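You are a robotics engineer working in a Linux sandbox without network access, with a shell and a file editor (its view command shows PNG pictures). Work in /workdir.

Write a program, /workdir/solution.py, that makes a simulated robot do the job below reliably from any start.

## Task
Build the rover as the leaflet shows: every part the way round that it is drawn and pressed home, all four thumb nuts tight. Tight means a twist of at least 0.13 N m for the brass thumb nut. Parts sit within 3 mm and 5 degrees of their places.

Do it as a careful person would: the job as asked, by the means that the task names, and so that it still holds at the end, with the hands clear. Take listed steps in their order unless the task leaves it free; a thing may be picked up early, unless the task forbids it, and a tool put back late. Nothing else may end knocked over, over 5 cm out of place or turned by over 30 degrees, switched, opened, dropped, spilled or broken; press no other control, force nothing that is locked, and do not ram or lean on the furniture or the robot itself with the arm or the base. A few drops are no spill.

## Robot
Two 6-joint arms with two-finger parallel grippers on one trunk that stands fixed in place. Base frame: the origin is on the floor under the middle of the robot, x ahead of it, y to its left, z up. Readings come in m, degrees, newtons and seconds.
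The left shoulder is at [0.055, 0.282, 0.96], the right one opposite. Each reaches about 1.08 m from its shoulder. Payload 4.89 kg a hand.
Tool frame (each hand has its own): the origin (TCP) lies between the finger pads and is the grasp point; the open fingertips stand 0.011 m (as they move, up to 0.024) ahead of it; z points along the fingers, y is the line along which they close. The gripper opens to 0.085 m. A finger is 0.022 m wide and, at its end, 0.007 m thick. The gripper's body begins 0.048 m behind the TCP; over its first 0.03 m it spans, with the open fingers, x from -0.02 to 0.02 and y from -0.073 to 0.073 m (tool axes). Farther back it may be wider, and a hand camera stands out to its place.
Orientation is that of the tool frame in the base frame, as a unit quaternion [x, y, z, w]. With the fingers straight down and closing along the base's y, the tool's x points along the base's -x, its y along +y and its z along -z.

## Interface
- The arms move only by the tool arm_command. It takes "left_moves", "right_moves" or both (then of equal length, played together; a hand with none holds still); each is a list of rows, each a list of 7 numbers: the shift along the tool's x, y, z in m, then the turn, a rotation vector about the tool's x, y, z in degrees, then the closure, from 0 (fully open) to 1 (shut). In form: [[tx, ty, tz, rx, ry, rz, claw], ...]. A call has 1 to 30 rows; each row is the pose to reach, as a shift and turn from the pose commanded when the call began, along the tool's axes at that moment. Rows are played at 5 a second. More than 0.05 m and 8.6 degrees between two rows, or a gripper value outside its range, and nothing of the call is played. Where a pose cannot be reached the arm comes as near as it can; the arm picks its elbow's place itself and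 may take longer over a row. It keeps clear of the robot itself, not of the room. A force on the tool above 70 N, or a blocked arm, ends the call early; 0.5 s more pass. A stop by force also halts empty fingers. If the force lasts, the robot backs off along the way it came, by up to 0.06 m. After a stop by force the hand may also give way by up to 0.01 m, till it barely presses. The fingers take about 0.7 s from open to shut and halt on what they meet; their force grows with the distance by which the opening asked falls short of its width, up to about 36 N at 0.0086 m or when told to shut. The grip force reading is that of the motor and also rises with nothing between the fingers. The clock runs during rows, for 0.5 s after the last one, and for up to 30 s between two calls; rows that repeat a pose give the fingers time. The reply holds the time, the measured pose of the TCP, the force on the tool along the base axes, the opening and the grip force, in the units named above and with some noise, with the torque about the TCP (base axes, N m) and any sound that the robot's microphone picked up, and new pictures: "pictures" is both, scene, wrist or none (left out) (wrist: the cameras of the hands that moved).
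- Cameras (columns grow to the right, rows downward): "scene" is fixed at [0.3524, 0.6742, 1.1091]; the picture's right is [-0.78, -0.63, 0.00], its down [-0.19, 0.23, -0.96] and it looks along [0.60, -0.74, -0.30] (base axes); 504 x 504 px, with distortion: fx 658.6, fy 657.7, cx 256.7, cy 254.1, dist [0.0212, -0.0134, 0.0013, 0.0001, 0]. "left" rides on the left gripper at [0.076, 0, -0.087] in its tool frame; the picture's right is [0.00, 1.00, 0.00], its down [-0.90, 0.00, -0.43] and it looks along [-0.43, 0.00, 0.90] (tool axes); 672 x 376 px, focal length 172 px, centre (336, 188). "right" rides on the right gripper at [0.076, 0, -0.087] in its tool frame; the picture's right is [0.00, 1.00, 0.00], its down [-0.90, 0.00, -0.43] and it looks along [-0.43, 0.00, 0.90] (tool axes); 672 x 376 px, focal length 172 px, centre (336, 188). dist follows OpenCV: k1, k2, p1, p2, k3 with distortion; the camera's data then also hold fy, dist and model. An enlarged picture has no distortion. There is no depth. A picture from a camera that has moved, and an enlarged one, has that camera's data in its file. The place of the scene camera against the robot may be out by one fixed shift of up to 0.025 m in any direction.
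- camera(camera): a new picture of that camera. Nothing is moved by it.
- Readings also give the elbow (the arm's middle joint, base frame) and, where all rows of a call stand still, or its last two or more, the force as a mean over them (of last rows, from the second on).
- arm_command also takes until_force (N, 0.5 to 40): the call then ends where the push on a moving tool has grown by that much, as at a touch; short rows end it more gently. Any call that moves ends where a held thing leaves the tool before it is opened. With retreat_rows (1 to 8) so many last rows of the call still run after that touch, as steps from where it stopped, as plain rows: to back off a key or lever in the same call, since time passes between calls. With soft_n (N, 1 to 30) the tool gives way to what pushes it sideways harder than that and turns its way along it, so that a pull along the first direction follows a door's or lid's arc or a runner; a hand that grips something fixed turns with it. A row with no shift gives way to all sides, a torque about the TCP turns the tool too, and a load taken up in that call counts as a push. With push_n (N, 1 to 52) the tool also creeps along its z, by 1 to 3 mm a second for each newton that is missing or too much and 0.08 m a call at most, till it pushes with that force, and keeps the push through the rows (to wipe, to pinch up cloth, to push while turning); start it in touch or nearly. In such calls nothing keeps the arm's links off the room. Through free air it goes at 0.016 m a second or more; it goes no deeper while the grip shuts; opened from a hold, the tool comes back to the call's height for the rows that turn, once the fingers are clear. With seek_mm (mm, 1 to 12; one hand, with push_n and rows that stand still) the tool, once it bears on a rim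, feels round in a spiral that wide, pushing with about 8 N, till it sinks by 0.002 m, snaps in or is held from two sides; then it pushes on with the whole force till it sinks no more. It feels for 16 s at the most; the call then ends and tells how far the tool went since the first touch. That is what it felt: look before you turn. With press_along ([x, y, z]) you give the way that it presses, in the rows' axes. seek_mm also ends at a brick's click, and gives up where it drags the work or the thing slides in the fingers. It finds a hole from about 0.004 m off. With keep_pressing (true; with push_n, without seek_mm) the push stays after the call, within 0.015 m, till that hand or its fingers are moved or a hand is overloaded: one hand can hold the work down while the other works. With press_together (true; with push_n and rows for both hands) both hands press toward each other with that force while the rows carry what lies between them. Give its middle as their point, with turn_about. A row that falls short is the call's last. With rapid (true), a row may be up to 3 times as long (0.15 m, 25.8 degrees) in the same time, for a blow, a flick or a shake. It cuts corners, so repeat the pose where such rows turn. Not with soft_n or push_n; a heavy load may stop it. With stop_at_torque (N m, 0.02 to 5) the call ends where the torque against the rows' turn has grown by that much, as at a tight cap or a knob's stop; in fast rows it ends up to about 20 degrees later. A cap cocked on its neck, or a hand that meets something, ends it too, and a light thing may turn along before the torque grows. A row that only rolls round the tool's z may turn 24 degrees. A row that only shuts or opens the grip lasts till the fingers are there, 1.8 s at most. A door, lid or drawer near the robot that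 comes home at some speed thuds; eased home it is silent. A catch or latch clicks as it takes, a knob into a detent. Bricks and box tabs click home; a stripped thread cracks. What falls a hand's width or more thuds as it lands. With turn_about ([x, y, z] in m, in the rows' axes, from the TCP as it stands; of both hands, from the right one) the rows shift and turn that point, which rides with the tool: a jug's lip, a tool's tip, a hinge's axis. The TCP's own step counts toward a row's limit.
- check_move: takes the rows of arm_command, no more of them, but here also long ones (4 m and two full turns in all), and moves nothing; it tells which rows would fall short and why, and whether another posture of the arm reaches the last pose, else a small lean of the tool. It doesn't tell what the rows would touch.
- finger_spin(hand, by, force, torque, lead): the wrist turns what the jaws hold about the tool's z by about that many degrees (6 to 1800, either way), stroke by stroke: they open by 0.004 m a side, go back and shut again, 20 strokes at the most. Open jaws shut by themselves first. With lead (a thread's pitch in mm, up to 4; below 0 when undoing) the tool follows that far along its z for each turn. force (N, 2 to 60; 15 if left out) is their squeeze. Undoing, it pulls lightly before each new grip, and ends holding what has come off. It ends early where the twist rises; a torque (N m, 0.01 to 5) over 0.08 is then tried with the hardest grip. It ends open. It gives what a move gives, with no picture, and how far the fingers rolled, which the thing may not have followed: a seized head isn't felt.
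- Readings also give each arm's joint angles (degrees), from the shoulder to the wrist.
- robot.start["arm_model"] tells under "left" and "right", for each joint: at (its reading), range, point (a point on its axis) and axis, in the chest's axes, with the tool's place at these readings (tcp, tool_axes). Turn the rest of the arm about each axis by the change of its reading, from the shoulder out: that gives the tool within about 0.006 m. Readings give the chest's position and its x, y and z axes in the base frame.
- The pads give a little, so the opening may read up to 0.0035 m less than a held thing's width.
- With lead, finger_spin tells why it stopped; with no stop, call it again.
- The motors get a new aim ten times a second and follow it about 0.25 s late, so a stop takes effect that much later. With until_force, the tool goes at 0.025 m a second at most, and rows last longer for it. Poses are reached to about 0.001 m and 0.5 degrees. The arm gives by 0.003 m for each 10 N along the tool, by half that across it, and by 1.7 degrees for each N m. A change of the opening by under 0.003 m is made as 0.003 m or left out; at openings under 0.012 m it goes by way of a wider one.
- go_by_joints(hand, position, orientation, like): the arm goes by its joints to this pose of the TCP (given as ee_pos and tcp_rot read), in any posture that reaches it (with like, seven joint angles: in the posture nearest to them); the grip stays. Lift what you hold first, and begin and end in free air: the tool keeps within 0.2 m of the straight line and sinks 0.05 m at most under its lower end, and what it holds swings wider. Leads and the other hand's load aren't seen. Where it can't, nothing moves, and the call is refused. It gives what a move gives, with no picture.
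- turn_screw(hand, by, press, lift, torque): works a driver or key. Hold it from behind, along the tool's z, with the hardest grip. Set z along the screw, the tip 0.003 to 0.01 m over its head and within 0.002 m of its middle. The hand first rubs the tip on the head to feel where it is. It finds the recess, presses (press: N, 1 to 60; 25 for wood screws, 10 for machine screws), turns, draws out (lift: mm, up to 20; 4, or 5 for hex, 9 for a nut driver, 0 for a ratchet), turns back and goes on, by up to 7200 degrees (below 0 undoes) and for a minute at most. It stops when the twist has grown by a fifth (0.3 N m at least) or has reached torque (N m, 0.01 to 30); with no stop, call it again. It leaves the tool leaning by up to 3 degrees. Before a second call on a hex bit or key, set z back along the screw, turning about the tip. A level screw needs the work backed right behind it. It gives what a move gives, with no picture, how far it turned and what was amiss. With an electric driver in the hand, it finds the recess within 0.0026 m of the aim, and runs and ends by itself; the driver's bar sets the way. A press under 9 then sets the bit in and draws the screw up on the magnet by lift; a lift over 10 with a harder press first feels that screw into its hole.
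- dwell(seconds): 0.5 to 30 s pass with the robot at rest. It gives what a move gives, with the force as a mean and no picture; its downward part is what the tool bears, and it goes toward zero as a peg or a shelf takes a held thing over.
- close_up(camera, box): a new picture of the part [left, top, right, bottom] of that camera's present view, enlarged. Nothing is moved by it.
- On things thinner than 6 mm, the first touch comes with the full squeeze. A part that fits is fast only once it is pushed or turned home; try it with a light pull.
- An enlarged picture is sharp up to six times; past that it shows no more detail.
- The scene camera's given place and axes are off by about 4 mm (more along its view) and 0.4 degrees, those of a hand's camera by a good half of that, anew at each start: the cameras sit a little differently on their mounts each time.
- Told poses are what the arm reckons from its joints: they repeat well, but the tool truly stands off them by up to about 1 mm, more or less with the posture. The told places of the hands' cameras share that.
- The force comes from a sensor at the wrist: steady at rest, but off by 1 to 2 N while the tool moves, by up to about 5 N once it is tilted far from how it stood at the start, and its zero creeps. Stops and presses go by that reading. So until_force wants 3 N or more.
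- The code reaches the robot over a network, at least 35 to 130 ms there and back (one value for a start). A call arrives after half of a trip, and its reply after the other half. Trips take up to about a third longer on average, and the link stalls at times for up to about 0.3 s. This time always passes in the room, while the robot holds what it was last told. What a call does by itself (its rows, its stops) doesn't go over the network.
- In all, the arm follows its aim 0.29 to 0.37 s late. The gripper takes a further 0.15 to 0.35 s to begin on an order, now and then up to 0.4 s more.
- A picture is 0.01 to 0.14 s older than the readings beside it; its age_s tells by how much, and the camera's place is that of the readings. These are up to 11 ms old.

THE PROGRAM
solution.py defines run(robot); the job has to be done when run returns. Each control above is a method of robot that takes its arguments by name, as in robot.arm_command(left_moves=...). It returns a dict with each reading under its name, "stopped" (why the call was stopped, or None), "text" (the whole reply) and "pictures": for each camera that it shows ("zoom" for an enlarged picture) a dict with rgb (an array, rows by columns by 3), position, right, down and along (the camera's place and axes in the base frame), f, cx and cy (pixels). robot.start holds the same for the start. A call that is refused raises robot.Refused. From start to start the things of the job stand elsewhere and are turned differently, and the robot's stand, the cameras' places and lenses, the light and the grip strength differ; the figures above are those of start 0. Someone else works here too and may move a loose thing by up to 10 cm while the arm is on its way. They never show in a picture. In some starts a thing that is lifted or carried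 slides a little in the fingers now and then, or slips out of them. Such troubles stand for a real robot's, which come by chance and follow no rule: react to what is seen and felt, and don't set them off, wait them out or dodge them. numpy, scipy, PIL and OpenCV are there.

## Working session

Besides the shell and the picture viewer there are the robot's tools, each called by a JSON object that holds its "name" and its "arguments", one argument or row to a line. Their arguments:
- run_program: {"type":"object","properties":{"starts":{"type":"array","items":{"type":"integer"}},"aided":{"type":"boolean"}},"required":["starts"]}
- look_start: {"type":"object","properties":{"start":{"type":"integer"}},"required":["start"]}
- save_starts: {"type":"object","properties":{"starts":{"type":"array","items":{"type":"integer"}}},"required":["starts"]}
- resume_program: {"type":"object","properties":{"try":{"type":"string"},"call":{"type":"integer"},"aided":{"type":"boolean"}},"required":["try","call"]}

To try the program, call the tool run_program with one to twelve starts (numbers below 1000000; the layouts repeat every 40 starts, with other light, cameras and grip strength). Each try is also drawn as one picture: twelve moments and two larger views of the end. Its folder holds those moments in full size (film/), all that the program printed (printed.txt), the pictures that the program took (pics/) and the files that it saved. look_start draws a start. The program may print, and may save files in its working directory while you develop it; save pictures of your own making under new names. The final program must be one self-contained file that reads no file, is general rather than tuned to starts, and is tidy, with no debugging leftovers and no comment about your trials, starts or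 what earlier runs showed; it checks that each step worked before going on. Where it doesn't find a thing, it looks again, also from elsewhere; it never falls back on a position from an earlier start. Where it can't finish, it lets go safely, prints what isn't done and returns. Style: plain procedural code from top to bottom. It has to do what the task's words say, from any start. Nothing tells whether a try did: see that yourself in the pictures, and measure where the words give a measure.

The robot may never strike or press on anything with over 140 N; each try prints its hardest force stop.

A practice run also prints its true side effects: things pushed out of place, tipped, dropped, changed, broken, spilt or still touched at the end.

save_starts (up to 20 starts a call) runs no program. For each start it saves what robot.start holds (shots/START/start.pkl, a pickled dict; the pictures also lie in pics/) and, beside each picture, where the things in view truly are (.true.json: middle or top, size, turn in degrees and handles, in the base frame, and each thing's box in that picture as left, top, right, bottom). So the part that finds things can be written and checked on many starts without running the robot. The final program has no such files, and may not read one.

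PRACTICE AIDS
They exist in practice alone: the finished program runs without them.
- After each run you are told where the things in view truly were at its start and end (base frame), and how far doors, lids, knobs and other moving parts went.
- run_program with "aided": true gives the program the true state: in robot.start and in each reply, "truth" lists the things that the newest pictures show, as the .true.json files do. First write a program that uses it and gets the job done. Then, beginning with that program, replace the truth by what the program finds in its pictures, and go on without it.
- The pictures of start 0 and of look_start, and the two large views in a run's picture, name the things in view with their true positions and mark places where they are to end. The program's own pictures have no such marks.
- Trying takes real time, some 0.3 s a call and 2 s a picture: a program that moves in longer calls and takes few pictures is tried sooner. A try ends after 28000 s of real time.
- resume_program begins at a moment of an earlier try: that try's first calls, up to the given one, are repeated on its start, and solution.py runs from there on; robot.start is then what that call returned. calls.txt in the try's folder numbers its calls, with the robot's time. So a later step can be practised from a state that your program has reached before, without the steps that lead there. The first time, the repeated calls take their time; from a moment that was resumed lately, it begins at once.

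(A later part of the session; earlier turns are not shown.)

```bash
cd /workdir; cat src/h_survey.py src/i_handling.py
```

```text
# ---------------------------------------------------------------- keeping track of the things

BUILT = []  # kind and seat of each part that is in the rover


def of_kind(kind):
    return [thing for thing in THINGS if thing["kind"] == kind]


def rover():
    return of_kind("chassis")[0]


def centre(thing):
    return apply(thing["pose"], middle_of(thing["kind"]))


def besides(thing):
    return [other for other in THINGS if other is not thing]


def built_in():
    return [{"kind": kind, "pose": rover()["pose"] @ seat} for kind, seat in BUILT]


def still_loose(kind):
    return COUNT[kind] - [built for built, _ in BUILT].count(kind)


def behind(pictures, things):
    """The pictures, with these things counted among what may hide others."""
    return [{**picture, "blockers": picture["blockers"] + [(SHAPES[t["kind"]], t["pose"]) for t in things]} for picture in pictures]


def neighbours(thing):
    """The things near enough to hide some of a thing."""
    near = [t for t in besides(thing) if norm(centre(t) - centre(thing)) < size_of(t["kind"]) + size_of(thing["kind"]) + 0.02]
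    return [t for t in near if t["kind"] != "leaflet"]


def find_fixtures():
    """Finds the trays, the leaflet and the chassis from high up."""
    area = np.array([0.78, 0, 0.75]), np.array([0.3, 0.5])
    for x, y in ((0.7, 0.2), (0.62, 0.16), (0.74, 0.25)):
        travel(**{hand: placed(tool_down(0, 15), [x, y * SIDE[hand], 1.12]) for hand in HANDS})
        pictures = [picture_of(hand, [112, 0, 560, 251]) for hand in HANDS]
        for hand, picture in zip(HANDS, pictures):
            gains = balance(picture)
            GAINS[hand] += gains
            picture["rgb"] = balanced(picture["rgb"], gains)
        found = discover("tan tray", pictures, area, [], 1)
        if found:
            found.append(find_leaflet(found[0]["pose"], pictures))
            NOW["leaflet"] = ground_of(found[1:])
            for kind in ("white tray", "chassis"):
                found += discover(kind, pictures, area, found, 1)
        if len(found) == 4:
            THINGS[:] = found
            BENCH.update({"middle": (found[0]["pose"] + found[2]["pose"])[:3, 3] / 2, "half width": 0.6})
            return
    raise Trouble("the trays and the chassis were not found")


def calibrate_camera(hand):
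    """Finds how a camera sits on its mount, from views of the chassis all round."""
    pictures = views_of(hand, centre(rover()), 0.1, 3, 0.22)
    rover()["pose"] = settle_on("chassis", rover()["pose"], pictures[:1])["pose"]
    calibrate(hand, rover(), pictures)
    scores = [agreement(SHAPES["chassis"], rover()["pose"], [picture]) for picture in pictures]
    note("calibrated", hand, ps(CORRECTION[hand]), ps(rover()["pose"]), np.round(scores, 2))  #D
    if min(scores) < max(SURE["chassis"], 0.5 * max(scores)):
        CORRECTION[hand] = np.eye(4)
        raise Trouble("the chassis was not where it had been")


def station(hand, point, yaw):
    """A pose that has the camera as near over a point as the arm can."""
    for back in np.arange(0, 0.3, 0.005):
        pose = tool_down(yaw, min(12, 240 * back))
        pose = placed(pose, point - back * X - apply(pose, MOUNT[:3, 3]))
        if aloft(hand, [pose])[0] and posture(hand, pose)["stretch"] < 0.8:
            break
    return pose


def take_stock(offset=0.0):
    """Looks over the whole bench; keeps the things that are still in their places and finds the others anew."""
    CLAW.update(left=0.0, right=0.0)
    middle, pictures = BENCH["middle"], []
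    for y in (-0.15, 0, 0.15):
        spots = {hand: np.array([middle[0] + offset, middle[1] + y + SIDE[hand] * (0.25 + abs(offset) / 2), 1.07]) for hand in HANDS}
        travel(**{hand: station(hand, spots[hand], -90 * SIDE[hand]) for hand in HANDS})
        pictures += [panorama(hand) for hand in HANDS]
    area = middle + 0.015 * Z, np.array([0.22, 0.48]) + abs(offset)
    earlier = [thing for thing in THINGS if thing["kind"] not in LEVEL]
    THINGS[:] = [thing for thing in THINGS if thing["kind"] in LEVEL]
    for thing in THINGS:
        if "tray" in thing["kind"]:
            thing["pose"] = fit(SHAPES[thing["kind"]], thing["pose"], showing(pictures, centre(thing)), (8, 5, 3, 1.5), FLAT)
    found = [settle_on("chassis", rover()["pose"], pictures), *discover("chassis", pictures, area, [], 1)]
    rover()["pose"] = max(found, key=lambda thing: thing["score"])["pose"]
    keep("stock", "chassis", pictures, rover()["pose"], earlier=earlier)  #D
    note("rover in stock", ps(rover()["pose"]), np.round([thing["score"] for thing in found], 2))  #D
    for thing in earlier:
        again = settle_on(thing["kind"], thing["pose"], pictures, THINGS)
        if again["score"] > 1.1 * SURE[thing["kind"]] and not any(overlap(again, other) for other in THINGS + built_in()):
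            THINGS.append(again)
    for kind in LOOKS:
        if kind not in LEVEL and still_loose(kind) > len(of_kind(kind)):
            THINGS.extend(discover(kind, pictures, area, THINGS + built_in(), still_loose(kind) - len(of_kind(kind))))
    note("stock", *["%s %.0f" % (t["kind"][:3], 100 * t["score"]) for t in THINGS])  #D


def search(kind):
    """Looks closely for a part that may lie any way up: where it left the fingers, and on the rover."""
    for point in (NOW.get("lost at", BENCH["middle"]), centre(rover())):
        if not of_kind(kind):
            pictures = behind(views_of(nearer_hand(point), point, 0.11, 3, 0.24), [rover()])
            THINGS.extend(discover(kind, pictures, (point, 0.12), THINGS + built_in(), 1, tumbled=True))
            keep("search", kind, pictures, THINGS[-1]["pose"])  #D
    if not of_kind(kind):
        raise Trouble(f"the {kind} was not found")


def nearer_hand(point):
    return "left" if point[1] > 0 else "right"


def levelled(thing, pictures):
    """The thing, set exactly level if it is nearly so and the pictures allow it."""
    solids, pose = SHAPES[thing["kind"]], thing["pose"]
    up = max((sign * axis for axis in pose[:3, :3].T for sign in (-1, 1)), key=lambda axis: axis[2])
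    level = fit(solids, placed(swing(up, Z) @ pose, pose[:3, 3]), pictures, (1.5, 1), (5, 5, 5, 0.001, 0.001, 5))
    suits = angle(up, Z) < 9 and agreement(solids, level, pictures) > 0.96 * thing["score"]
    return level if suits else pose


def examine(thing):
    """Looks at a thing from two sides and puts its pose right."""
    kind, point, known = thing["kind"], centre(thing), besides(thing) + built_in()
    views = views_of(nearer_hand(point), point, size_of(kind) + 0.025, 2, max(0.2, 2.2 * size_of(kind)))
    pictures = behind(views, neighbours(thing))
    found = [settle_on(kind, thing["pose"], pictures, known)]
    if kind in ("nut", "bumper") or found[0]["score"] < 2 * SURE[kind]:
        found += discover(kind, pictures, (point, 0.03), known, 1)
    if kind not in LEVEL and max(candidate["score"] for candidate in found) < 1.7 * SURE[kind]:
        found += discover(kind, pictures, (point, 0.04), known, 1, tumbled=True)
    best = max(found, key=lambda candidate: candidate["score"])
    note("examine", kind, ps(thing["pose"]), "->", ps(levelled(best, pictures)), np.round([f["score"] for f in found], 2))  #D
    keep("examine", kind, pictures, best["pose"])  #D
    if best["score"] < SURE[kind]:
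        THINGS[:] = THINGS if kind in LEVEL else besides(thing)
        raise Trouble(f"the {kind} is not where it was")
    thing.update(pose=levelled(best, pictures), score=best["score"])
    for other in neighbours(thing):
        if other is not rover():
            spread = (2, 2, 0.001, 0.001, 0.001, 0.5) if other["kind"] in LEVEL else (1.5, 1.5, 1.5, 1, 1, 1)
            other["pose"] = fit(SHAPES[other["kind"]], other["pose"], behind(views, [thing]), (3, 2, 1), spread)


# ---------------------------------------------------------------- picking up and putting down

HOVER = 0.035


def way_out(pose):
    """The most upward direction in which the fingers slide off what they hold."""
    return unit(Z - pose[:3, 1] * pose[2, 1])


def raised(pose, height=HOVER):
    return shift(*height * way_out(pose)) @ pose


def loose_width(pose, width, things):
    """How wide the fingers can stand round a width at a pose, among things."""
    ground = ground_of(things)
    return min(85, width + 2 * next((gap for gap in (7, 4.5) if crowding(ground, pose[None], width, gap)[0] < 4), 2.5))


def pick(thing, move):
    """Takes a thing as planned, after a last look from just above it."""
    hand, kind, grasp, width = move["hand"], thing["kind"], move["grasp"], move["width"]
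    loose = loose_width(move["from"] @ grasp, width, THINGS)
    CLAW[hand] = closure(loose)
    travel(**{hand: raised(move["from"] @ grasp)})
    pictures = behind([snap(hand, centre(thing), size_of(kind) + 0.01)], neighbours(thing))
    pose = fit(SHAPES[kind], move["from"], pictures, (2.5, 1.5, 1), (1.5, 1.5, 0.4, 0.1, 0.1, 1))
    score = agreement(SHAPES[kind], pose, pictures)
    note("pick", kind, hand, "width", width, loose, "last look", ps(shift(*(pose - move["from"])[:3, 3])), "%.2f" % score)  #D
    keep("pick", kind, pictures, pose)  #D
    if score < 0.7 * SURE[kind]:
        raise Trouble(f"the {kind} is not where it was")
    goal = pose @ grasp
    feel_along(hand, [raised(goal, 0.022), goal], 6)
    if norm((tool(hand) - goal)[:3, 3]) < 2.5 * MM:
        grip(hand, 0)
    off = inv(tool(hand)) @ goal
    note("gripped", ps(off), opening(hand))  #D
    if not (CLAW[hand] == 1 and -3.5 < opening(hand) - width < 2.5):
        grip(hand, max(loose, min(opening(hand) + 4, 85)))
        glide(hand, raised(tool(hand)))
        raise Trouble(f"the fingers missed the {kind}")
    THINGS[:] = THINGS if kind == "chassis" else besides(thing)
    in_hand = shift(off[0, 3], 0, off[2, 3]) @ turn(Y, rotvec(off)[1]) @ inv(grasp)
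    HELD[hand] = {"kind": kind, "pose": in_hand, "expected": in_hand, "width": opening(hand), "from": pose}
    glide(hand, shift(0, 0, HOVER) @ tool(hand), 0.012)


def held_pose(hand):
    return tool(hand) @ HELD[hand]["pose"]


def check_hold(hand, others=()):
    """Looks how the part sits in the fingers, and whether it has slid in them."""
    load, grasp = HELD[hand], tool(hand)
    kind = load["kind"]
    solids = [{**solid, "colour": solid["colour"].replace("white", "steel")} for solid in SHAPES[kind]]  # the hand shades it
    pictures = behind([snap(hand, apply(held_pose(hand), middle_of(kind)), 0.8 * size_of(kind) + 0.008)], others)
    pose = fit(solids, grasp @ load["expected"], pictures, (3, 2, 1.2, 0.7), (0.5, 1.5, 0.2, 0.4, 0.8, 0.4), grasp)
    score = agreement(solids, pose, pictures)
    starts = [shift(0, 0, drop) @ grasp @ turn(Y, tip) @ load["expected"] for drop in (0, -0.004, -0.008) for tip in (0, -12, 12)]
    slid = [fit(solids, start, pictures, (5, 3, 1.5, 1), (4, 1.5, 4, 0.4, 12, 0.4), grasp) for start in starts]
    slid_score, slid_pose = max(((agreement(solids, other, pictures), other) for other in slid), key=lambda entry: entry[0])
    note("hold", kind, ps(hand_change(grasp, pose, load)), "%.2f" % score, "slid", ps(hand_change(grasp, slid_pose, load)), "%.2f" % slid_score)  #D
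    keep("hold", kind, pictures, pose, prior=grasp @ load["expected"], slid=slid_pose, tool=grasp)  #D
    has_slid = slid_score > 1.1 * score + 0.02
    if has_slid:
        pose, score, load["expected"] = slid_pose, slid_score, inv(grasp) @ slid_pose
    if score < 0.7 * SURE[kind]:
        raise Trouble(f"the {kind} has turned in the fingers")
    load["pose"] = inv(grasp) @ pose
    return has_slid


def release(hand):
    """Opens the fingers and lifts them off; returns the thing as it was left."""
    thing = {"kind": HELD[hand]["kind"], "pose": held_pose(hand), "score": 1.0}
    HELD[hand] = None
    others = besides(rover()) if thing["kind"] == "chassis" else THINGS
    grip(hand, loose_width(tool(hand), round(opening(hand)), others + [thing]))
    glide(hand, raised(tool(hand), 0.045), 0.012)
    return thing


def lower(hand, goal):
    """Lowers the held part onto a place and leaves it there."""
    target = goal @ inv(HELD[hand]["pose"])
    feel_along(hand, [raised(target, height) for height in (0.018, 0.003, 0.0015, 0, -0.0015)], 8)
    note("put down", ps(shift(*(held_pose(hand) - goal)[:3, 3])))  #D
    thing = release(hand)
    if thing["kind"] == "chassis":
        rover().update(thing)
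    else:
        THINGS.append(thing)


def put_down(hand, goal):
    travel(**{hand: raised(goal @ inv(HELD[hand]["pose"]), 0.025)})
    check_hold(hand)
    lower(hand, goal)


def set_aside(hand):
    """Lays the held part down, the way up that it is, wherever there is room."""
    load, ground = HELD[hand], ground_of(THINGS)
    goals = np.array(way_stations(load["kind"], THINGS, ground, [held_pose(hand)]) + [load["from"]])
    tools = goals @ inv(load["pose"])
    costs = strain(ground, hand, tools) + np.minimum(crowding(ground, tools, round(load["width"])), 10)
    best = np.argmin(np.minimum(costs, 100) + norm(goals[:, :3, 3] - load["from"][:3, 3]) * 3)
    travel(**{hand: raised(tools[best], 0.04)})
    lower(hand, goals[best])


# ---------------------------------------------------------------- fitting parts into the rover


def find_rover(hand, seat, others=()):
    """Puts the rover's pose right by a look at one of its seats from where the hand is."""
    others = [{"kind": HELD[hand]["kind"], "pose": held_pose(hand)}] if HELD[hand] else others
    last = placed(rover()["pose"], [*rover()["pose"][:2, 3], TABLE])
    pictures = behind([snap(hand, apply(last, seat[:3, 3]), 0.06)], others)
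    found = []
    for x, y in ((0, 0), (3, 0), (-3, 0), (0, 4), (0, -4), (9, 0), (-9, 0), (15, 0), (-15, 0)):
        if len(found) < 3 or max(score for score, _ in found) < 0.45:
            pose = fit(SHAPES["chassis"], last @ shift(x * MM, y * MM), pictures, (6, 3, 1.5, 1), (5, 5, 0.4, 0.15, 0.15, 3))
            found.append((agreement(SHAPES["chassis"], pose, pictures), pose))
    score, pose = max(found, key=lambda entry: entry[0])
    note("rover", ps(pose), "%.2f" % score)  #D
    keep("rover", "chassis", pictures, pose, prior=rover()["pose"], others=list(others))  #D
    if score < 0.2:
        raise Trouble("the rover is not where it was")
    rover()["pose"] = placed(turn(Z, heading(pose[:3, 0])), pose[:3, 3])


def short_of(hand, goal, seat):
    """Where the held part is from its goal, along the seat's axes in mm."""
    return (rover()["pose"] @ seat)[:3, :3].T @ (held_pose(hand) - rover()["pose"] @ goal)[:3, 3] / MM


def press(hand, way, force, rows=6, **options):
    """Pushes against a direction with a force."""
    return act(hand, [STILL] * rows, push_n=force, press_along=(-way @ tool(hand)[:3, :3]).tolist(), **options)


def line_up(hand, goal, seat, gap):
    """The tool's pose that has the held part so far out of its seat."""
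    return rover()["pose"] @ shift(*gap * seat[:3, 2]) @ goal @ inv(HELD[hand]["pose"])


def aim(hand, goal, seat):
    """Looks at the held part and at its seat, and sees that the hand can still bring them together."""
    slid = check_hold(hand, [rover()])
    find_rover(hand, seat)
    ground, last = ground_of(THINGS), line_up(hand, goal, seat, 0.003)[None]
    if slid and strain(ground, hand, last, 1.0)[0] + crowding(ground, last, round(HELD[hand]["width"]), 0)[0] == np.inf:
        raise Trouble(f"the {HELD[hand]['kind']} cannot be put in as it is held")


def bring_to(hand, goal, seat, gap):
    """Carries the held part to a gap before its seat, looking at the rover before it comes near."""
    top = apply(rover()["pose"], corners_of("chassis"))[:, 2].max()
    low = line_up(hand, goal, seat, gap)
    height = max(0.005, top + 0.008 - foot(HELD[hand]["kind"], low @ HELD[hand]["pose"]))
    travel(**{hand: shift(0, 0, height) @ low})
    aim(hand, goal, seat)
    low = line_up(hand, goal, seat, gap)
    over = placed(low, [*low[:2, 3], tool(hand)[2, 3]])
    play({hand: sweep(hand, tool(hand), over, 0.01, 3) + sweep(hand, over, low, 0.015)})
    if height > 0.015 or angle(over[:3, 2], tool(hand)[:3, 2]) > 3:
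        aim(hand, goal, seat)
    note("lined up", short_of(hand, goal, seat))  #D


def slide_in(hand, goal, seat, depth):
    """Feels the held part into its seat, as far as it goes lightly."""
    kind, gap = HELD[hand]["kind"], (depth + 5) * MM
    bring_to(hand, goal, seat, gap)
    for _ in range(2):
        way = (rover()["pose"] @ seat)[:3, 2]
        feel_along(hand, [line_up(hand, goal, seat, out) for out in np.linspace(gap - 0.002, max(-0.5 * MM, gap - 0.016), 5)], 12)
        if kind == "wheel":
            find_rover(hand, seat)
        note("went in", short_of(hand, goal, seat), NOW[hand + "_wrist_force"])  #D
        if short_of(hand, goal, seat)[2] > depth - 2.5 and kind != "wheel":
            press(hand, way, 10, seek_mm=3)
            note("sought", short_of(hand, goal, seat), NOW[hand + "_wrist_force"])  #D
        left = short_of(hand, goal, seat)[2]
        if left <= depth - 2.5:
            if left > 5 and kind != "wheel":
                feel_along(hand, [shift(*-way * (left + 0.5) * MM) @ tool(hand)], 12)
            return way
        glide(hand, line_up(hand, goal, seat, gap))
        aim(hand, goal, seat)
    raise Trouble(f"the {kind} did not go in")


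def easiest(poses, width):
    """The hand and the pose, among these in the rover's frame, that are the least awkward."""
    tools, ground = rover()["pose"] @ np.array(poses), ground_of(THINGS)
    room = crowding(ground, shift(0, 0, 0.006) @ tools, width, 0)
    costs = [strain(ground, hand, tools) + np.minimum(room, 20) + norm((tool(hand) - tools[0])[:3, 3]) * 3 for hand in HANDS]
    rolls = [abs(posture(hand, tools)["roll"] - posture(hand, tool(hand))["roll"]) / 200 for hand in HANDS]
    hand, index = np.unravel_index(np.argmin(np.add(costs, rolls)), (2, len(poses)))
    note("easiest", HANDS[hand], room[index], costs[hand][index])  #D
    return HANDS[hand], poses[index]


def fingertips_at(points):
    """Tool poses in the rover's frame that put the fingertips on one point or two (mm), and their opening."""
    first, last = np.array(points[0], float), np.array(points[-1], float)
    width = max(0, round(norm(first - last) - 7))
    poses = [swing(Y, first - last) @ tool_down(yaw) for yaw in (0, 180)] if width else [tool_down(yaw) for yaw in range(0, 360, 30)]
    return [shift(*(first + last) / 2 * MM) @ pose @ shift(0, 0, -fingertip(width) * MM) for pose in poses], width


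def press_and_ease(hand, way, force):
    press(hand, way, force, 8)
    note("pressed at", ps(inv(rover()["pose"]) @ tool(hand)))  #D
    press(hand, way, 2, 4)


def push_home(points):
    """Presses on the rover with the fingertips; a second point keeps it from tipping."""
    poses, width = fingertips_at(points)
    hand, pose = easiest(poses, width)
    pose = rover()["pose"] @ pose
    CLAW[hand] = closure(width)
    travel(**{hand: shift(0, 0, 0.015) @ pose})
    feel_along(hand, [shift(0, 0, 0.003) @ pose], 8)
    press(hand, Z, 52 if width else 45, 10)
    note("pushed", ps(placed(tool(hand) @ inv(pose), (tool(hand) - pose)[:3, 3])))  #D
    glide(hand, shift(0, 0, 0.06) @ tool(hand))
    return hand


def pinch_home(seat):
    """Squeezes a wheel onto its motor, with one finger on the hub and one behind the motor."""
    side = np.sign(seat[0, 3])
    poses = np.array([shift(side * 0.056, -0.006, (24.5 + fingertip(45)) * MM) @ tool_down(yaw) for yaw in (-90, 90)])
    hand, pose = easiest(poses, 56)
    CLAW[hand] = closure(57)
    travel(**{hand: shift(0, 0, 0.045) @ rover()["pose"] @ pose})
    find_rover(hand, seat)
    feel_along(hand, [shift(0, 0, height) @ rover()["pose"] @ pose for height in (0.036, 0)], 8)
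    note("pinch at", ps(inv(rover()["pose"] @ pose) @ tool(hand)))  #D
    if norm((tool(hand) - rover()["pose"] @ pose)[:3, 3]) < 4 * MM:
        grip(hand, 0)
    note("pinched", opening(hand), NOW[hand + "_gripper_force"])  #D
    grip(hand, 57)
    glide(hand, shift(0, 0, 0.05) @ tool(hand), 0.012)
    return hand


def screw_on(hand, goal, seat):
    """Sets the held nut on its post and turns it down tight."""
    gap = 0.010
    bring_to(hand, goal, seat, gap)
    mark("nut over", hand=hand, goal=goal, seat=seat)  #D
    feel_along(hand, [line_up(hand, goal, seat, out * MM) for out in (8, 6, 4, 2)], 8)
    note("nut on", short_of(hand, goal, seat), NOW[hand + "_wrist_force"], ps(HELD[hand]["pose"]))  #D
    raise SystemError("stop")


def check_seated(hand, kind, seat):
    """Looks whether a part sits in its seat."""
    find_rover(hand, seat, [{"kind": kind, "pose": rover()["pose"] @ seat}])
    home = rover()["pose"] @ seat
    pictures = behind([snap(hand, apply(home, middle_of(kind)), size_of(kind))], [rover()])
    pose = fit(SHAPES[kind], home, pictures, (3, 1.5, 1), (0.4, 0.4, 3, 2, 2, 0.5), home)
    score, off = agreement(SHAPES[kind], pose, pictures), inv(home) @ pose
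    note("seated", ps(off), "%.2f" % score, SOUNDS)  #D
    keep("seated", kind, pictures, pose, prior=home)  #D
    if SOUNDS[-1:] != ["snap"] and (score < 0.7 * SURE[kind] or off[2, 3] > 2.5 * MM):
        raise Trouble(f"the {kind} is not home")


# Where fingertips press a part home (mm, in the rover's frame).
PUSH_POINTS = {
    "battery": [(0, -26, 34)],
    "bumper": [(0, 72, 34), (0, -20, 34)],
    "red motor": [(36, -18, 39.5)],
    "blue motor": [(-36, -18, 39.5)],
    "board": [(0, -8, 61.5)],
    "sensor": [(0, 58, 78), (0, -34, 70.6)],
    "lamp": [(0, -72, 75.6)],
}


def secure(hand, kind, seat):
    """Presses a part that is in its seat home, till its catch is heard to take."""
    for _ in range(2):
        if SOUNDS[-1:] != ["snap"] and kind == "wheel":
            hand = pinch_home(seat)
        elif SOUNDS[-1:] != ["snap"] and kind in PUSH_POINTS and kind != "battery":
            hand = push_home(PUSH_POINTS[kind])
    check_seated(hand, kind, seat)


def fit_part(hand, goal, seat, depth):
    """Puts the held part into its seat."""
    kind = HELD[hand]["kind"]
    SOUNDS.clear()
    if kind == "nut":
        screw_on(hand, goal, seat)
    else:
        way = slide_in(hand, goal, seat, depth)
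        if kind in PUSH_POINTS and len(PUSH_POINTS[kind]) == 1:
            press_and_ease(hand, way, 35)
        note("pressed", short_of(hand, goal, seat), NOW[hand + "_wrist_force"])  #D
        release(hand)
    secure(hand, kind, seat)
```

```bash
cd /workdir; cat src/j_job.py dev/wrap.py dev/build.py dev/x1.py dev/kv.py dev/ed.py dev/p1.py
```

```text
# ---------------------------------------------------------------- the job

TRIES = 7


def add_to_rover(kind, seat):
    BUILT.append((kind, seat))
    SHAPES["chassis"] = chassis_shape() + [solid for kind, seat in BUILT for solid in moved(SHAPES[kind], seat)]
    corners_of.cache_clear()
    if kind == "deck":
        LOOKS["chassis"] = ("teal", (0, -8, 48), 55, [Z])


def get_bearings(failures):
    THINGS.clear()
    find_fixtures()
    for hand in HANDS:
        calibrate_camera(hand)
    take_stock()


def place_chassis(failures):
    """Sets the chassis where there is room to build."""
    chassis = rover()
    examine(chassis)
    sites, costs = building_sites(chassis, THINGS)
    move = next_move(chassis, sites, THINGS, costs, failures)
    if not move:
        raise Trouble("there is no room to build")
    note("site", costs[:3], ps(move["to"]), move["cost"])  #D
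    if abs(move["to"] - chassis["pose"]).max() > 1e-6:
        pick(chassis, move)
        put_down(move["hand"], move["to"])


def lies_in(thing, seat, depth):
    """Whether a part is in a seat already, if not yet home."""
    offs = [inv(rover()["pose"] @ seat) @ twin for twin in twins(thing["kind"], thing["pose"])]
    return any(norm(off[:2, 3]) < 3 * MM and abs(off[2, 3]) < min(depth - 1, 6) * MM and norm(rotvec(off)) < 12 for off in offs)


def add_part(failures, kind, seats, depth):
    """Builds one more part of a kind into the rover, putting it down to take it anew where that is needed."""
    seats = [seat for seat in seats if not any(np.array_equal(seat, taken) for _, taken in BUILT)]
    search(kind)
    thing = of_kind(kind)[failures % len(of_kind(kind))]
    for _ in range(4):
        examine(thing)
        for seat in seats:
            if lies_in(thing, seat, depth):
                THINGS[:] = besides(thing)
                SOUNDS.clear()
                secure(nearer_hand(centre(thing)), kind, seat)
                return add_to_rover(kind, seat)
        goals = [(seat, twin) for seat in seats for twin in twins(kind, rover()["pose"] @ seat)]
        move = next_move(thing, [goal for _, goal in goals], THINGS, variety=failures)
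        if not move:
            break
        note("plan", move["hand"], "%.1f" % move["cost"], move["goal"], "tilts", [round(angle((move[k] @ move["grasp"])[:3, 2], -Z)) for k in ("from", "to")], ps(move["grasp"]))  #D
        pick(thing, move)
        if move["goal"] is not None:
            seat = goals[move["goal"]][0]
            mark("held", hand=move["hand"], goal=inv(rover()["pose"]) @ move["to"], seat=seat, depth=depth)  #D
            fit_part(move["hand"], inv(rover()["pose"]) @ move["to"], seat, depth)
            return add_to_rover(kind, seat)
        put_down(move["hand"], move["to"])
        thing = THINGS[-1]
    raise Trouble(f"there is no way to bring the {kind} to its seat")


def empty_hands():
    for hand in HANDS:
        if HELD[hand]:
            set_aside(hand)


def persist(step, *arguments):
    """Does a step; after a mishap, lays down what is held, looks over the bench and does the step again."""
    for failures in range(TRIES):
        try:
            empty_hands()
            if failures and step is not get_bearings:
                take_stock((0, 0, 0, 0.08, -0.08)[failures % 5])
            return step(failures, *arguments)
        except Trouble as trouble:
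            print("Mishap:", trouble)
            note("TROUBLE", trouble)  #D
            mark("trouble")  #D
    raise Trouble(f"it went wrong {TRIES} times")


def run(robot):
    NOW.update(robot.start, robot=robot, leaflet=ground_of([]))
    NOW["leaflet"] = ground_of(of_kind("leaflet"))  #D
    try:
        if not THINGS:  #D
            persist(get_bearings)  #D
            mark("stock")  #D
        if not BUILT and not rover().get("placed"):  #D
            persist(place_chassis)  #D
            rover()["placed"] = True  #D
            mark("chassis")  #D
        for kind, seats, depth in STEPS:
            while still_loose(kind):
                persist(add_part, kind, seats, depth)
                mark(kind)  #D
        print("The rover is built.")
    except Trouble as trouble:
        print(f"Stopped, as {trouble}. Not built in:", ", ".join(kind for kind, _, _ in STEPS if still_loose(kind)))
    try:
        empty_hands()
        travel()
    except Trouble as trouble:
        print("The hands are not clear:", trouble)


# ================= development only
import time, pickle, base64, traceback, warnings
warnings.filterwarnings('ignore',message='Gimbal')
np.set_printoptions(suppress=True,precision=2,linewidth=200)
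DEV={'calls':CALLS0,'pics':[],'keep':[],'log':open('log.txt','w'),'t0':time.time()}
def ps(T): return '%s %s'%(np.round(T[:3,3]*1e3,1),np.round(Rotation.from_matrix(T[:3,:3]).as_euler('ZXY',degrees=True),1))
def hand_change(g,pose,load):
    a=inv(g)@pose; return placed(a@inv(load['expected']),(a-load['expected'])[:3,3])
def note(*a):
    print('%4.0f c%d'%(NOW.get('t',0),DEV['calls']),*a,file=DEV['log'],flush=True)
def keep(tag,kind,pictures,pose,**kw):
    small=[{**{k:v for k,v in p.items() if k not in('rgb','blockers')},'jpg':cv2.imencode('.png',np.clip(p['rgb'],0,255).astype(np.uint8))[1],'open':round(opening(p['hand']))} for p in pictures]
    with open('keep.pkl','ab') as f: pickle.dump(dict(tag=tag,kind=kind,pictures=small,pose=pose,call=DEV['calls'],built=list(BUILT),things=[dict(t) for t in THINGS],held={h:dict(v) if v else None for h,v in HELD.items()},corr=dict(CORRECTION),**kw),f)
def mark(name,**kw):
    if RESYNC:
        for h in HANDS:
            if norm((tool(h)-PARKING[h])[:3,3])>0.03 and name!='trouble': ask('go_by_joints',hand=h,position=list(NOW[h+'_ee_pos']),orientation=list(NOW[h+'_tcp_rot']),like=list(NOW[h+'_joint angles']))
    state=dict(things=THINGS,built=BUILT,claw=CLAW,held=HELD,gains=GAINS,corr=CORRECTION,extra=kw,bench=BENCH,lost=NOW.get('lost at'))
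    pickle.dump(state,open('state_%d.pkl'%DEV['calls'],'wb')); note('=== MARK',name,'cpu %.0f real %.0f'%(time.process_time(),time.time()-DEV['t0']))
class Spy:
    def __init__(s,r): s.r=r; s.start=r.start; s.Refused=r.Refused
    def __getattr__(s,n):
        def call(**k):
            try: o=getattr(s.r,n)(**k)
            except Exception as e: note('REFUSED',n,e); raise
            DEV['calls']+=1
            if n not in('close_up','check_move','camera'):
                hs=[h for h in HANDS if h+'_moves' in k or k.get('hand')==h]
                extra=[l for l in o['text'].split('\n') if l and not l.startswith(('t:','left_','right_','chest','left joints','right joints'))]
                if n=='go_by_joints': return o
                if extra or o['stopped'] or n!='arm_command' or len(k)>len(hs)+1+('rapid' in k):
                    print('%4.0f c%d   >'%(o['t'],DEV['calls']),n[:6],{a:(len(b) if 'moves' in a else np.round(b,2).tolist() if a=='press_along' else b) for a,b in k.items() if a!='pictures'},*['F%s T%s o%.1f'%(o[h+'_wrist_force'],o[h+'_torque'],o[h+'_opening']*1e3) for h in hs],' | '.join(extra),file=DEV['log'],flush=True)
            return o
        return call
real_run=run
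def run(robot):
    extra={}
    if STATE:
        s=pickle.loads(base64.b64decode(STATE)); THINGS[:]=s['things']; CLAW.update(s['claw']); HELD.update(s['held']); GAINS.update(s['gains']); CORRECTION.update(s['corr']); extra=s['extra']; BENCH.update(s['bench'])
        if s['lost'] is not None: NOW['lost at']=s['lost']
        for k,t in s['built']: add_to_rover(k,t)
    try:
        if 'experiment' in globals():
            NOW.update(robot.start,robot=Spy(robot),leaflet=ground_of(of_kind('leaflet'))); experiment(**extra)
        else: real_run(Spy(robot))
    except Exception:
        note(traceback.format_exc()); print(traceback.format_exc()[-300:])
    note('END cpu %.0f real %.0f'%(time.process_time(),time.time()-DEV['t0']))
"""build.py final | dev [state.pkl [experiment.py]]"""
import sys,glob,base64,re
src=''.join(open(f).read() for f in sorted(glob.glob('/workdir/src/*.py')))
if sys.argv[1]=='final':
    src=''.join(l for l in src.splitlines(True) if not l.rstrip().endswith('#D'))
else:
    st=sys.argv[2] if len(sys.argv)>2 and sys.argv[2]!='-' else None
    src+='\nSTATE=%r\nCALLS0=%d\n'%(base64.b64encode(open(st,'rb').read()).decode() if st else '',int(re.search(r'state_(\d+)',st).group(1)) if st else 0)
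    src+='RESYNC=%r\n'%(sys.argv[1]=='sync')+open('/workdir/dev/wrap.py').read()
    if len(sys.argv)>3: src+='\n'+open(sys.argv[3]).read()
compile(src,'solution.py','exec')
open('/workdir/solution.py','w').write(src)
def experiment(hand,goal,seat):
    F=lambda: np.array(NOW[hand+'_wrist_force']); T=lambda: np.array(NOW[hand+'_torque']); J=lambda: NOW[hand+'_joint angles'][-1]
    say=lambda s: note(s,ps(tool(hand)),'J',J(),'F',F()-F0,'T',T()-T0,'o',opening(hand))
    ask('dwell',seconds=0.6); F0,T0=F(),T()
    feel_along(hand, [line_up(hand, goal, seat, out * MM) for out in (8, 6, 4)], 5); say('touch')
    press(hand,Z,4,4); say('pressed')
    HELD[hand]=None
    inward=unit((rover()['pose'][:3,3]+rover()['pose'][:3,1]*-0.017-(rover()['pose']@seat)[:3,3])*[1,1,0])
    def roll(by,step=23.5,at=np.zeros(3)):
        n=int(np.ceil(abs(by)/step)); return [shift(*at)@turn(Z,by*(k+1)/n) for k in range(n)]
    def rr(by,step=23.5):
        n=int(np.ceil(abs(by)/step)); return [[0,0,0,0,0,by*(k+1)/n,CLAW[hand]] for k in range(n)]
    def go(r,**k): return ask('arm_command',pictures='none',**{hand+'_moves':r},**k)
    go(rr(165-J()),push_n=4,stop_at_torque=0.1); say('stroke0')
    for k in range(9):
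        CLAW[hand]=closure(28); go([[0]*6+[CLAW[hand]]]+rr(-165-J())); CLAW[hand]=1.0; go([[0]*6+[1.0]]); say('regrip')
        F0,T0=F(),T()
        load=tool(hand)[:3,:3].T@(inward*0.0015-Z*0.008)
        act(hand,[shift(*load/2),shift(*load),shift(*load)]); say('loaded')
        st=go([[0,0,0.0008*r[5]/360,*r[3:]] for r in rr(165-J(),8.5 if 0 else 23.5)] if 0 else rr(165-J()),stop_at_torque=0.08); say('turned')
        if st:
            for i in range(8):
                go(rr(5)*1+[[0,0,0,0,0,5,1.0]]*2); say('step')
                if abs((T()-T0)[2])>0.25: break
        press(hand,Z,2,4); say('eased')
        if st: break
    CLAW[hand]=closure(30); go([[0]*6+[CLAW[hand]]])
    glide(hand,raised(tool(hand),0.045),0.012)
    check_seated(hand,'nut',seat)
from core import *
def kept(run):
    out=[]
    with open(glob.glob(f'/workdir/runs/{run}*')[0]+'/keep.pkl' if not run.endswith('/') else f'/workdir/runs/{run}keep.pkl','rb') as f:
        while True:
            try: out.append(pickle.load(f))
            except EOFError: return out
def setup(k):
    CORRECTION.update(k['corr']); THINGS[:]=k['things']; HELD.update(k['held'])
    SHAPES['chassis']=chassis_shape()+[s for kk,t in k['built'] for s in moved(SHAPES[kk],t)]; corners_of.cache_clear()
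    return [{**p,'rgb':cv2.imdecode(p['jpg'],1).astype(np.float32),'blockers':[(gripper_shape(p['open']),p['camera']@inv(MOUNT))]} for p in k['pictures']]
def show(ks,cols=3,scale=0.66,edges=True):
    ims=[]
    for k in ks:
        for p in setup(k):
            im=draw(p,[(SHAPES[k['kind']],k['pose'])] if edges and k['pose'] is not None else []).copy(); cv2.putText(im,'%s %s c%d'%(k['tag'],k['kind'],k['call']),(5,20),0,0.7,(255,0,255),2); ims.append(im)
    mont(ims,'/workdir/tmp/a.png',cols,scale)
if __name__=='__main__':
    K=kept(sys.argv[1]+'/'); a,b=int(sys.argv[2]),int(sys.argv[3]); tags=sys.argv[4].split(',') if len(sys.argv)>4 else None
    show([k for k in K if a<=k['call']<=b and (not tags or k['tag'] in tags)])
def sub(p, a, b, new):
    s=open(p).read(); i=s.index(a); j=s.index(b,i) if b else len(s); open(p,'w').write(s[:i]+new+s[j:])
def rep(p, a, b):
    s=open(p).read(); assert s.count(a)==1,(s.count(a),a); open(p,'w').write(s.replace(a,b))
from core import *
import core
BASE=list(SHAPES['chassis'])
def sim(i,say=True):
    SHAPES['chassis']=list(BASE); corners_of.cache_clear()
    W=pickle.load(open(f'../tmp/w{i}.pkl','rb'))['things']; ch=[t for t in W if t['kind']=='chassis'][0]; t0=time.time()
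    BENCH.update({'middle':np.mean([t['pose'][:3,3] for t in W if 'tray' in t['kind']],0),'half width':0.6})
    for t in W:
        if t['kind'] not in LEVEL and t['kind']!='deck':
            f=floor_at(W,t['pose'][:3,3]); d=f-foot(t['kind'],t['pose'])
            if abs(d)<.004 or d>0: t['pose']=shift(0,0,d)@t['pose']
    G,c=building_sites(ch,W); m=next_move(ch,G,W,c); s='%d: site %.1f '%(i,c[0])
    if m is None: s+='CHASSIS STUCK'
    else:
        s+='%s%.1f %s y%.0f'%(m['hand'][0],m['cost'],np.round(m['to'][:2,3]*1e3),heading(m['to'][:,1])); ch['pose']=m['to']
    for kind,seats,_ in STEPS:
        seats=list(seats); s+=' |'+kind[:3]
        for t in [t for t in W if t['kind']==kind]:
            for k in range(5):
                goals=[(j,p) for j,st in enumerate(seats) for p in twins(kind,ch['pose']@st)]
                m=next_move(t,[p for j,p in goals],W)
                if m is None: s+=' NONE'; j=0; break
                tl=lambda P:angle((P@m['grasp'])[:3,2],-Z)
                s+=' %s%.0f'%(m['hand'][0].upper(),m['cost'])+('(%.0f/%.0f)'%(tl(m['from']),tl(m['to'])) if max(tl(m['from']),tl(m['to']))>12 else '')+('' if m['goal'] is not None else '>')
                t['pose']=m['to']
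                if m['goal'] is not None: j=goals[m['goal']][0]; break
            else: s+=' LOOP'; j=0
            W[:]=[x for x in W if x is not t]; SHAPES['chassis']+=moved(SHAPES[kind],seats.pop(j)); corners_of.cache_clear()
    print(s,'%.0fs'%(time.time()-t0),flush=True)
if __name__=='__main__':
    t0=time.time(); print({k:len(grasps_for(k)[0]) for k in GRIPS},time.time()-t0,[len(p) for p in gripper_points(20,2.5)])
    for i in sys.argv[1:]: sim(int(i))
```

```bash
cd /workdir; cat runs/024_start34/log.txt | cut -c1-330; echo; cat runs/025_start34/log.txt | cut -c1-260
```

```text
 629 c394   > arm_co {'right_moves': 4, 'until_force': 8} F[-2.0, -1.2, 5.2] T[0.1, -0.06, 0.0] o19.6 
 629 c394 nut on [0.23 0.12 4.14] [-2.0, -1.2, 5.2] [648.7 -46.9 820. ] [  15.8    0.1 -179.5]
 681 c395   > finger {'hand': 'right', 'by': 720, 'lead': 0.8, 'torque': 0.2} F[-0.3, -1.3, 0.1] T[0.18, -0.05, -0.01] o29.2 fingers rolled: 720.0 | strokes: 6
 681 c395 [645.9 -46.9 819.7] [  15.5   -0.4 -179.4] [21.5, 38.8, 0.0, 86.9, 125.0, 90.3, 6.0] None
 746 c396   > finger {'hand': 'right', 'by': 1800, 'lead': 0.8, 'torque': 0.2} F[-0.5, -0.9, 0.4] T[0.15, -0.08, -0.01] o29.6 fingers rolled: 1050.0 | strokes: 7
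 746 c396 [645.5 -48.2 818.2] [-134.5   -0.9  179.1] [21.1, 38.9, 0.0, 86.8, 124.5, 89.6, 155.7] None
 804 c397   > finger {'hand': 'right', 'by': 1800, 'lead': 0.8, 'torque': 0.2} F[-0.6, -1.2, -0.5] T[0.15, -0.09, 0.0] o29.2 fingers rolled: 476.0 | strokes: 7 | stopped: the twist at the wrist rose to the torque asked for
 804 c397 [644.4 -48.2 818.3] [-99.4  -1.3 179.4] [21.3, 38.9, 0.0, 86.7, 124.1, 89.8, 120.7] the twist at the wrist rose to the torque asked for
 806 c399 rover [613.2  30.7 740. ] [-0.1 -0.  -0. ] 0.02
 806 c399 Traceback (most recent call last):
  File "solution.py", line 1930, in run
    NOW.update(robot.start,robot=Spy(robot),leaflet=ground_of(of_kind('leaflet'))); experiment(**extra)
                                                                                    ~~~~~~~~~~^^^^^^^^^
  File "solution.py", line 1945, in experiment
    check_seated(hand,'nut',seat)
    ~~~~~~~~~~~~^^^^^^^^^^^^^^^^^
  File "solution.py", line 1719, in check_seated
    find_rover(hand, seat, [{"kind": kind, "pose": rover()["pose"] @ seat}])
    ~~~~~~~~~~^^^^^^^^^^^^^^^^^^^^^^^^^^^^^^^^^^^^^^^^^^^^^^^^^^^^^^^^^^^^^^
  File "solution.py", line 1584, in find_rover
    raise Trouble("the rover is not where it was")
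<run_path>.Trouble: the rover is not where it was

 806 c399 END cpu 2 real 542

 629 c394   > dwell {'seconds': 0.6} 
 630 c395   > arm_co {'right_moves': 3, 'until_force': 5} F[-0.5, -1.7, 0.8] T[0.24, -0.07, 0.02] o19.6 
 630 c395 touch [648.8 -47.2 820. ] [  15.8    0.1 -179.5] J 5.5 F [ 0.4 -0.5  0.2] T [0.07 0.07 0.02] o 19.599999999999998
 632 c396   > arm_co {'right_moves': 4, 'push_n': 4, 'press_along': [-0.01, -0.0, 1.0]} F[-0.8, -1.6, 3.1] T[0.23, -0.05, 0.0] o19.6 
 632 c396 pressed [648.8 -47.2 820. ] [  15.8    0.1 -179.5] J 5.5 F [ 0.1 -0.4  2.5] T [0.06 0.09 0.  ] o 19.599999999999998
 634 c397   > arm_co {'right_moves': 7, 'push_n': 4, 'stop_at_torque': 0.1} F[-2.5, -0.2, 3.3] T[0.18, -0.12, 0.02] o19.2 
 634 c397 stroke0 [647.8 -46.9 819.7] [-143.9   -0.2  179.7] J 165.2 F [-1.6  1.   2.7] T [0.01 0.02 0.02] o 19.2
 640 c399 regrip [648.7 -47.3 818.2] [-173.7   -0.   179.5] J -165.1 F [0.3 0.8 0. ] T [-0.04  0.05 -0.01] o 20.0
 641 c400 loaded [648.8 -47.1 816.7] [-173.8    0.1  179.9] J -164.9 F [-0.3 -3.5 12.8] T [-0.01 -0.03 -0.01] o 19.2
 646 c401   > arm_co {'right_moves': 15, 'stop_at_torque': 0.08} F[-0.8, -4.0, 11.7] T[0.07, -0.09, 0.01] o19.2 
 646 c401 turned [647.9 -46.7 815.2] [-143.5    0.1  179.9] J 164.9 F [-0.2 -3.6 11.1] T [-0.06  0.    0.02] o 19.2
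 648 c402   > arm_co {'right_moves': 4, 'push_n': 2, 'press_along': [0.0, -0.0, 1.0]} F[-1.2, -1.0, 3.3] T[0.15, -0.09, -0.03] o19.2 
 648 c402 eased [646.9 -46.5 815.3] [-143.6    0.   179.7] J 165.0 F [-0.6 -0.6  2.7] T [ 0.02  0.   -0.02] o 19.2
 654 c404 regrip [647.4 -46.1 814.5] [-173.6   -0.1  179.9] J -165.0 F [ 0.4 -0.6 -0.1] T [0.03 0.04 0.01] o 19.599999999999998
 655 c405 loaded [647.6 -46.1 814. ] [-173.7    0.1 -179.8] J -164.9 F [-1.9 -3.5 14.9] T [-0.1   0.01 -0.03] o 19.2
 660 c406   > arm_co {'right_moves': 15, 'stop_at_torque': 0.08} F[-2.4, -4.3, 13.1] T[0.11, 0.02, 0.04] o19.2 
 660 c406 turned [648.  -45.6 812.5] [-143.4    0.2  179.8] J 164.9 F [-2.2 -3.3 12.6] T [-0.05  0.07  0.04] o 19.2
 662 c407   > arm_co {'right_moves': 4, 'push_n': 2, 'press_along': [0.0, -0.0, 1.0]} F[-0.2, -2.1, 2.8] T[0.18, -0.03, -0.01] o19.2 
 662 c407 eased [647.1 -44.9 812.2] [-143.6    0.2  179.8] J 165.1 F [ 0.  -1.1  2.3] T [ 0.02  0.02 -0.01] o 19.2
 668 c409 regrip [646.9 -44.3 812.6] [-173.2    0.1  179.6] J -165.2 F [-0.3  1.3  0.9] T [ 0.05 -0.02 -0.02] o 19.599999999999998
 669 c410 loaded [647.  -44.3 812.4] [-173.3    0.2  179.9] J -165.2 F [-2.9 -5.2 17.8] T [-0.04  0.08  0.01] o 19.599999999999998
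 670 c411   > arm_co {'right_moves': 15, 'stop_at_torque': 0.08} F[-0.2, -1.4, 1.5] T[0.27, -0.1, -0.07] o19.6 stopped in row 2 (right hand): the torque grew by the amount asked; the commanded pose is now the measured one
 670 c411 turned [647.  -44.3 812.3] [-178.4    0.   180. ] J -160.1 F [ 0.3 -1.7  0.1] T [ 0.06 -0.03 -0.05] o 19.599999999999998
 671 c412 step [646.8 -44.3 812.3] [177.3   0.  179.9] J -155.8 F [-0.6 -1.8 -1.3] T [-0.03 -0.01  0.05] o 19.599999999999998
 673 c413 step [646.8 -44.4 812.3] [172.3   0.  179.9] J -150.8 F [-0.1 -1.7 -1. ] T [-0.04  0.03  0.06] o 19.2
 674 c414 step [646.6 -44.4 812.3] [167.6   0.  179.8] J -146.1 F [-0.1 -2.2 -0.6] T [0.02 0.08 0.07] o 19.2
 675 c415 step [647.1 -44.  812.3] [162.5   0.  179.8] J -141.0 F [ 0.2 -0.9 -1.3] T [-0.04  0.    0.06] o 19.2
 677 c416 step [647.  -44.  812.3] [157.3   0.  179.8] J -135.8 F [-0.1 -1.6 -1.2] T [-0.05  0.03  0.06] o 19.2
 678 c417 step [647.  -44.  812.3] [152.1   0.1 179.8] J -130.7 F [ 0.2 -1.7 -1.3] T [-0.05  0.03  0.06] o 19.2
 680 c418 step [647.  -44.  812.3] [147.5   0.1 179.8] J -126.0 F [-0.1 -1.6 -1.4] T [-0.02 -0.01  0.05] o 19.2
 681 c419 step [646.8 -44.  812.3] [142.6   0.  180. ] J -121.0 F [ 0.  -1.8 -1.4] T [-0.01  0.03  0.07] o 19.2
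 682 c420   > arm_co {'right_moves': 4, 'push_n': 2, 'press_along': [0.0, 0.0, 1.0]} F[-0.8, -1.7, 2.5] T[0.19, -0.05, 0.05] o19.2 
 682 c420 eased [646.8 -44.  812.3] [142.6   0.  180. ] J -121.0 F [-0.3 -2.   1.1] T [-0.02  0.02  0.07] o 19.2
 685 c423 rover [603.9  27.7 739.8] [5.6 0.3 0. ] 0.30
 685 c424 seated [-0.1 -0.   2.3] [-0.   0.2  0.2] 0.58 []
 685 c424 END cpu 3 real 155
```

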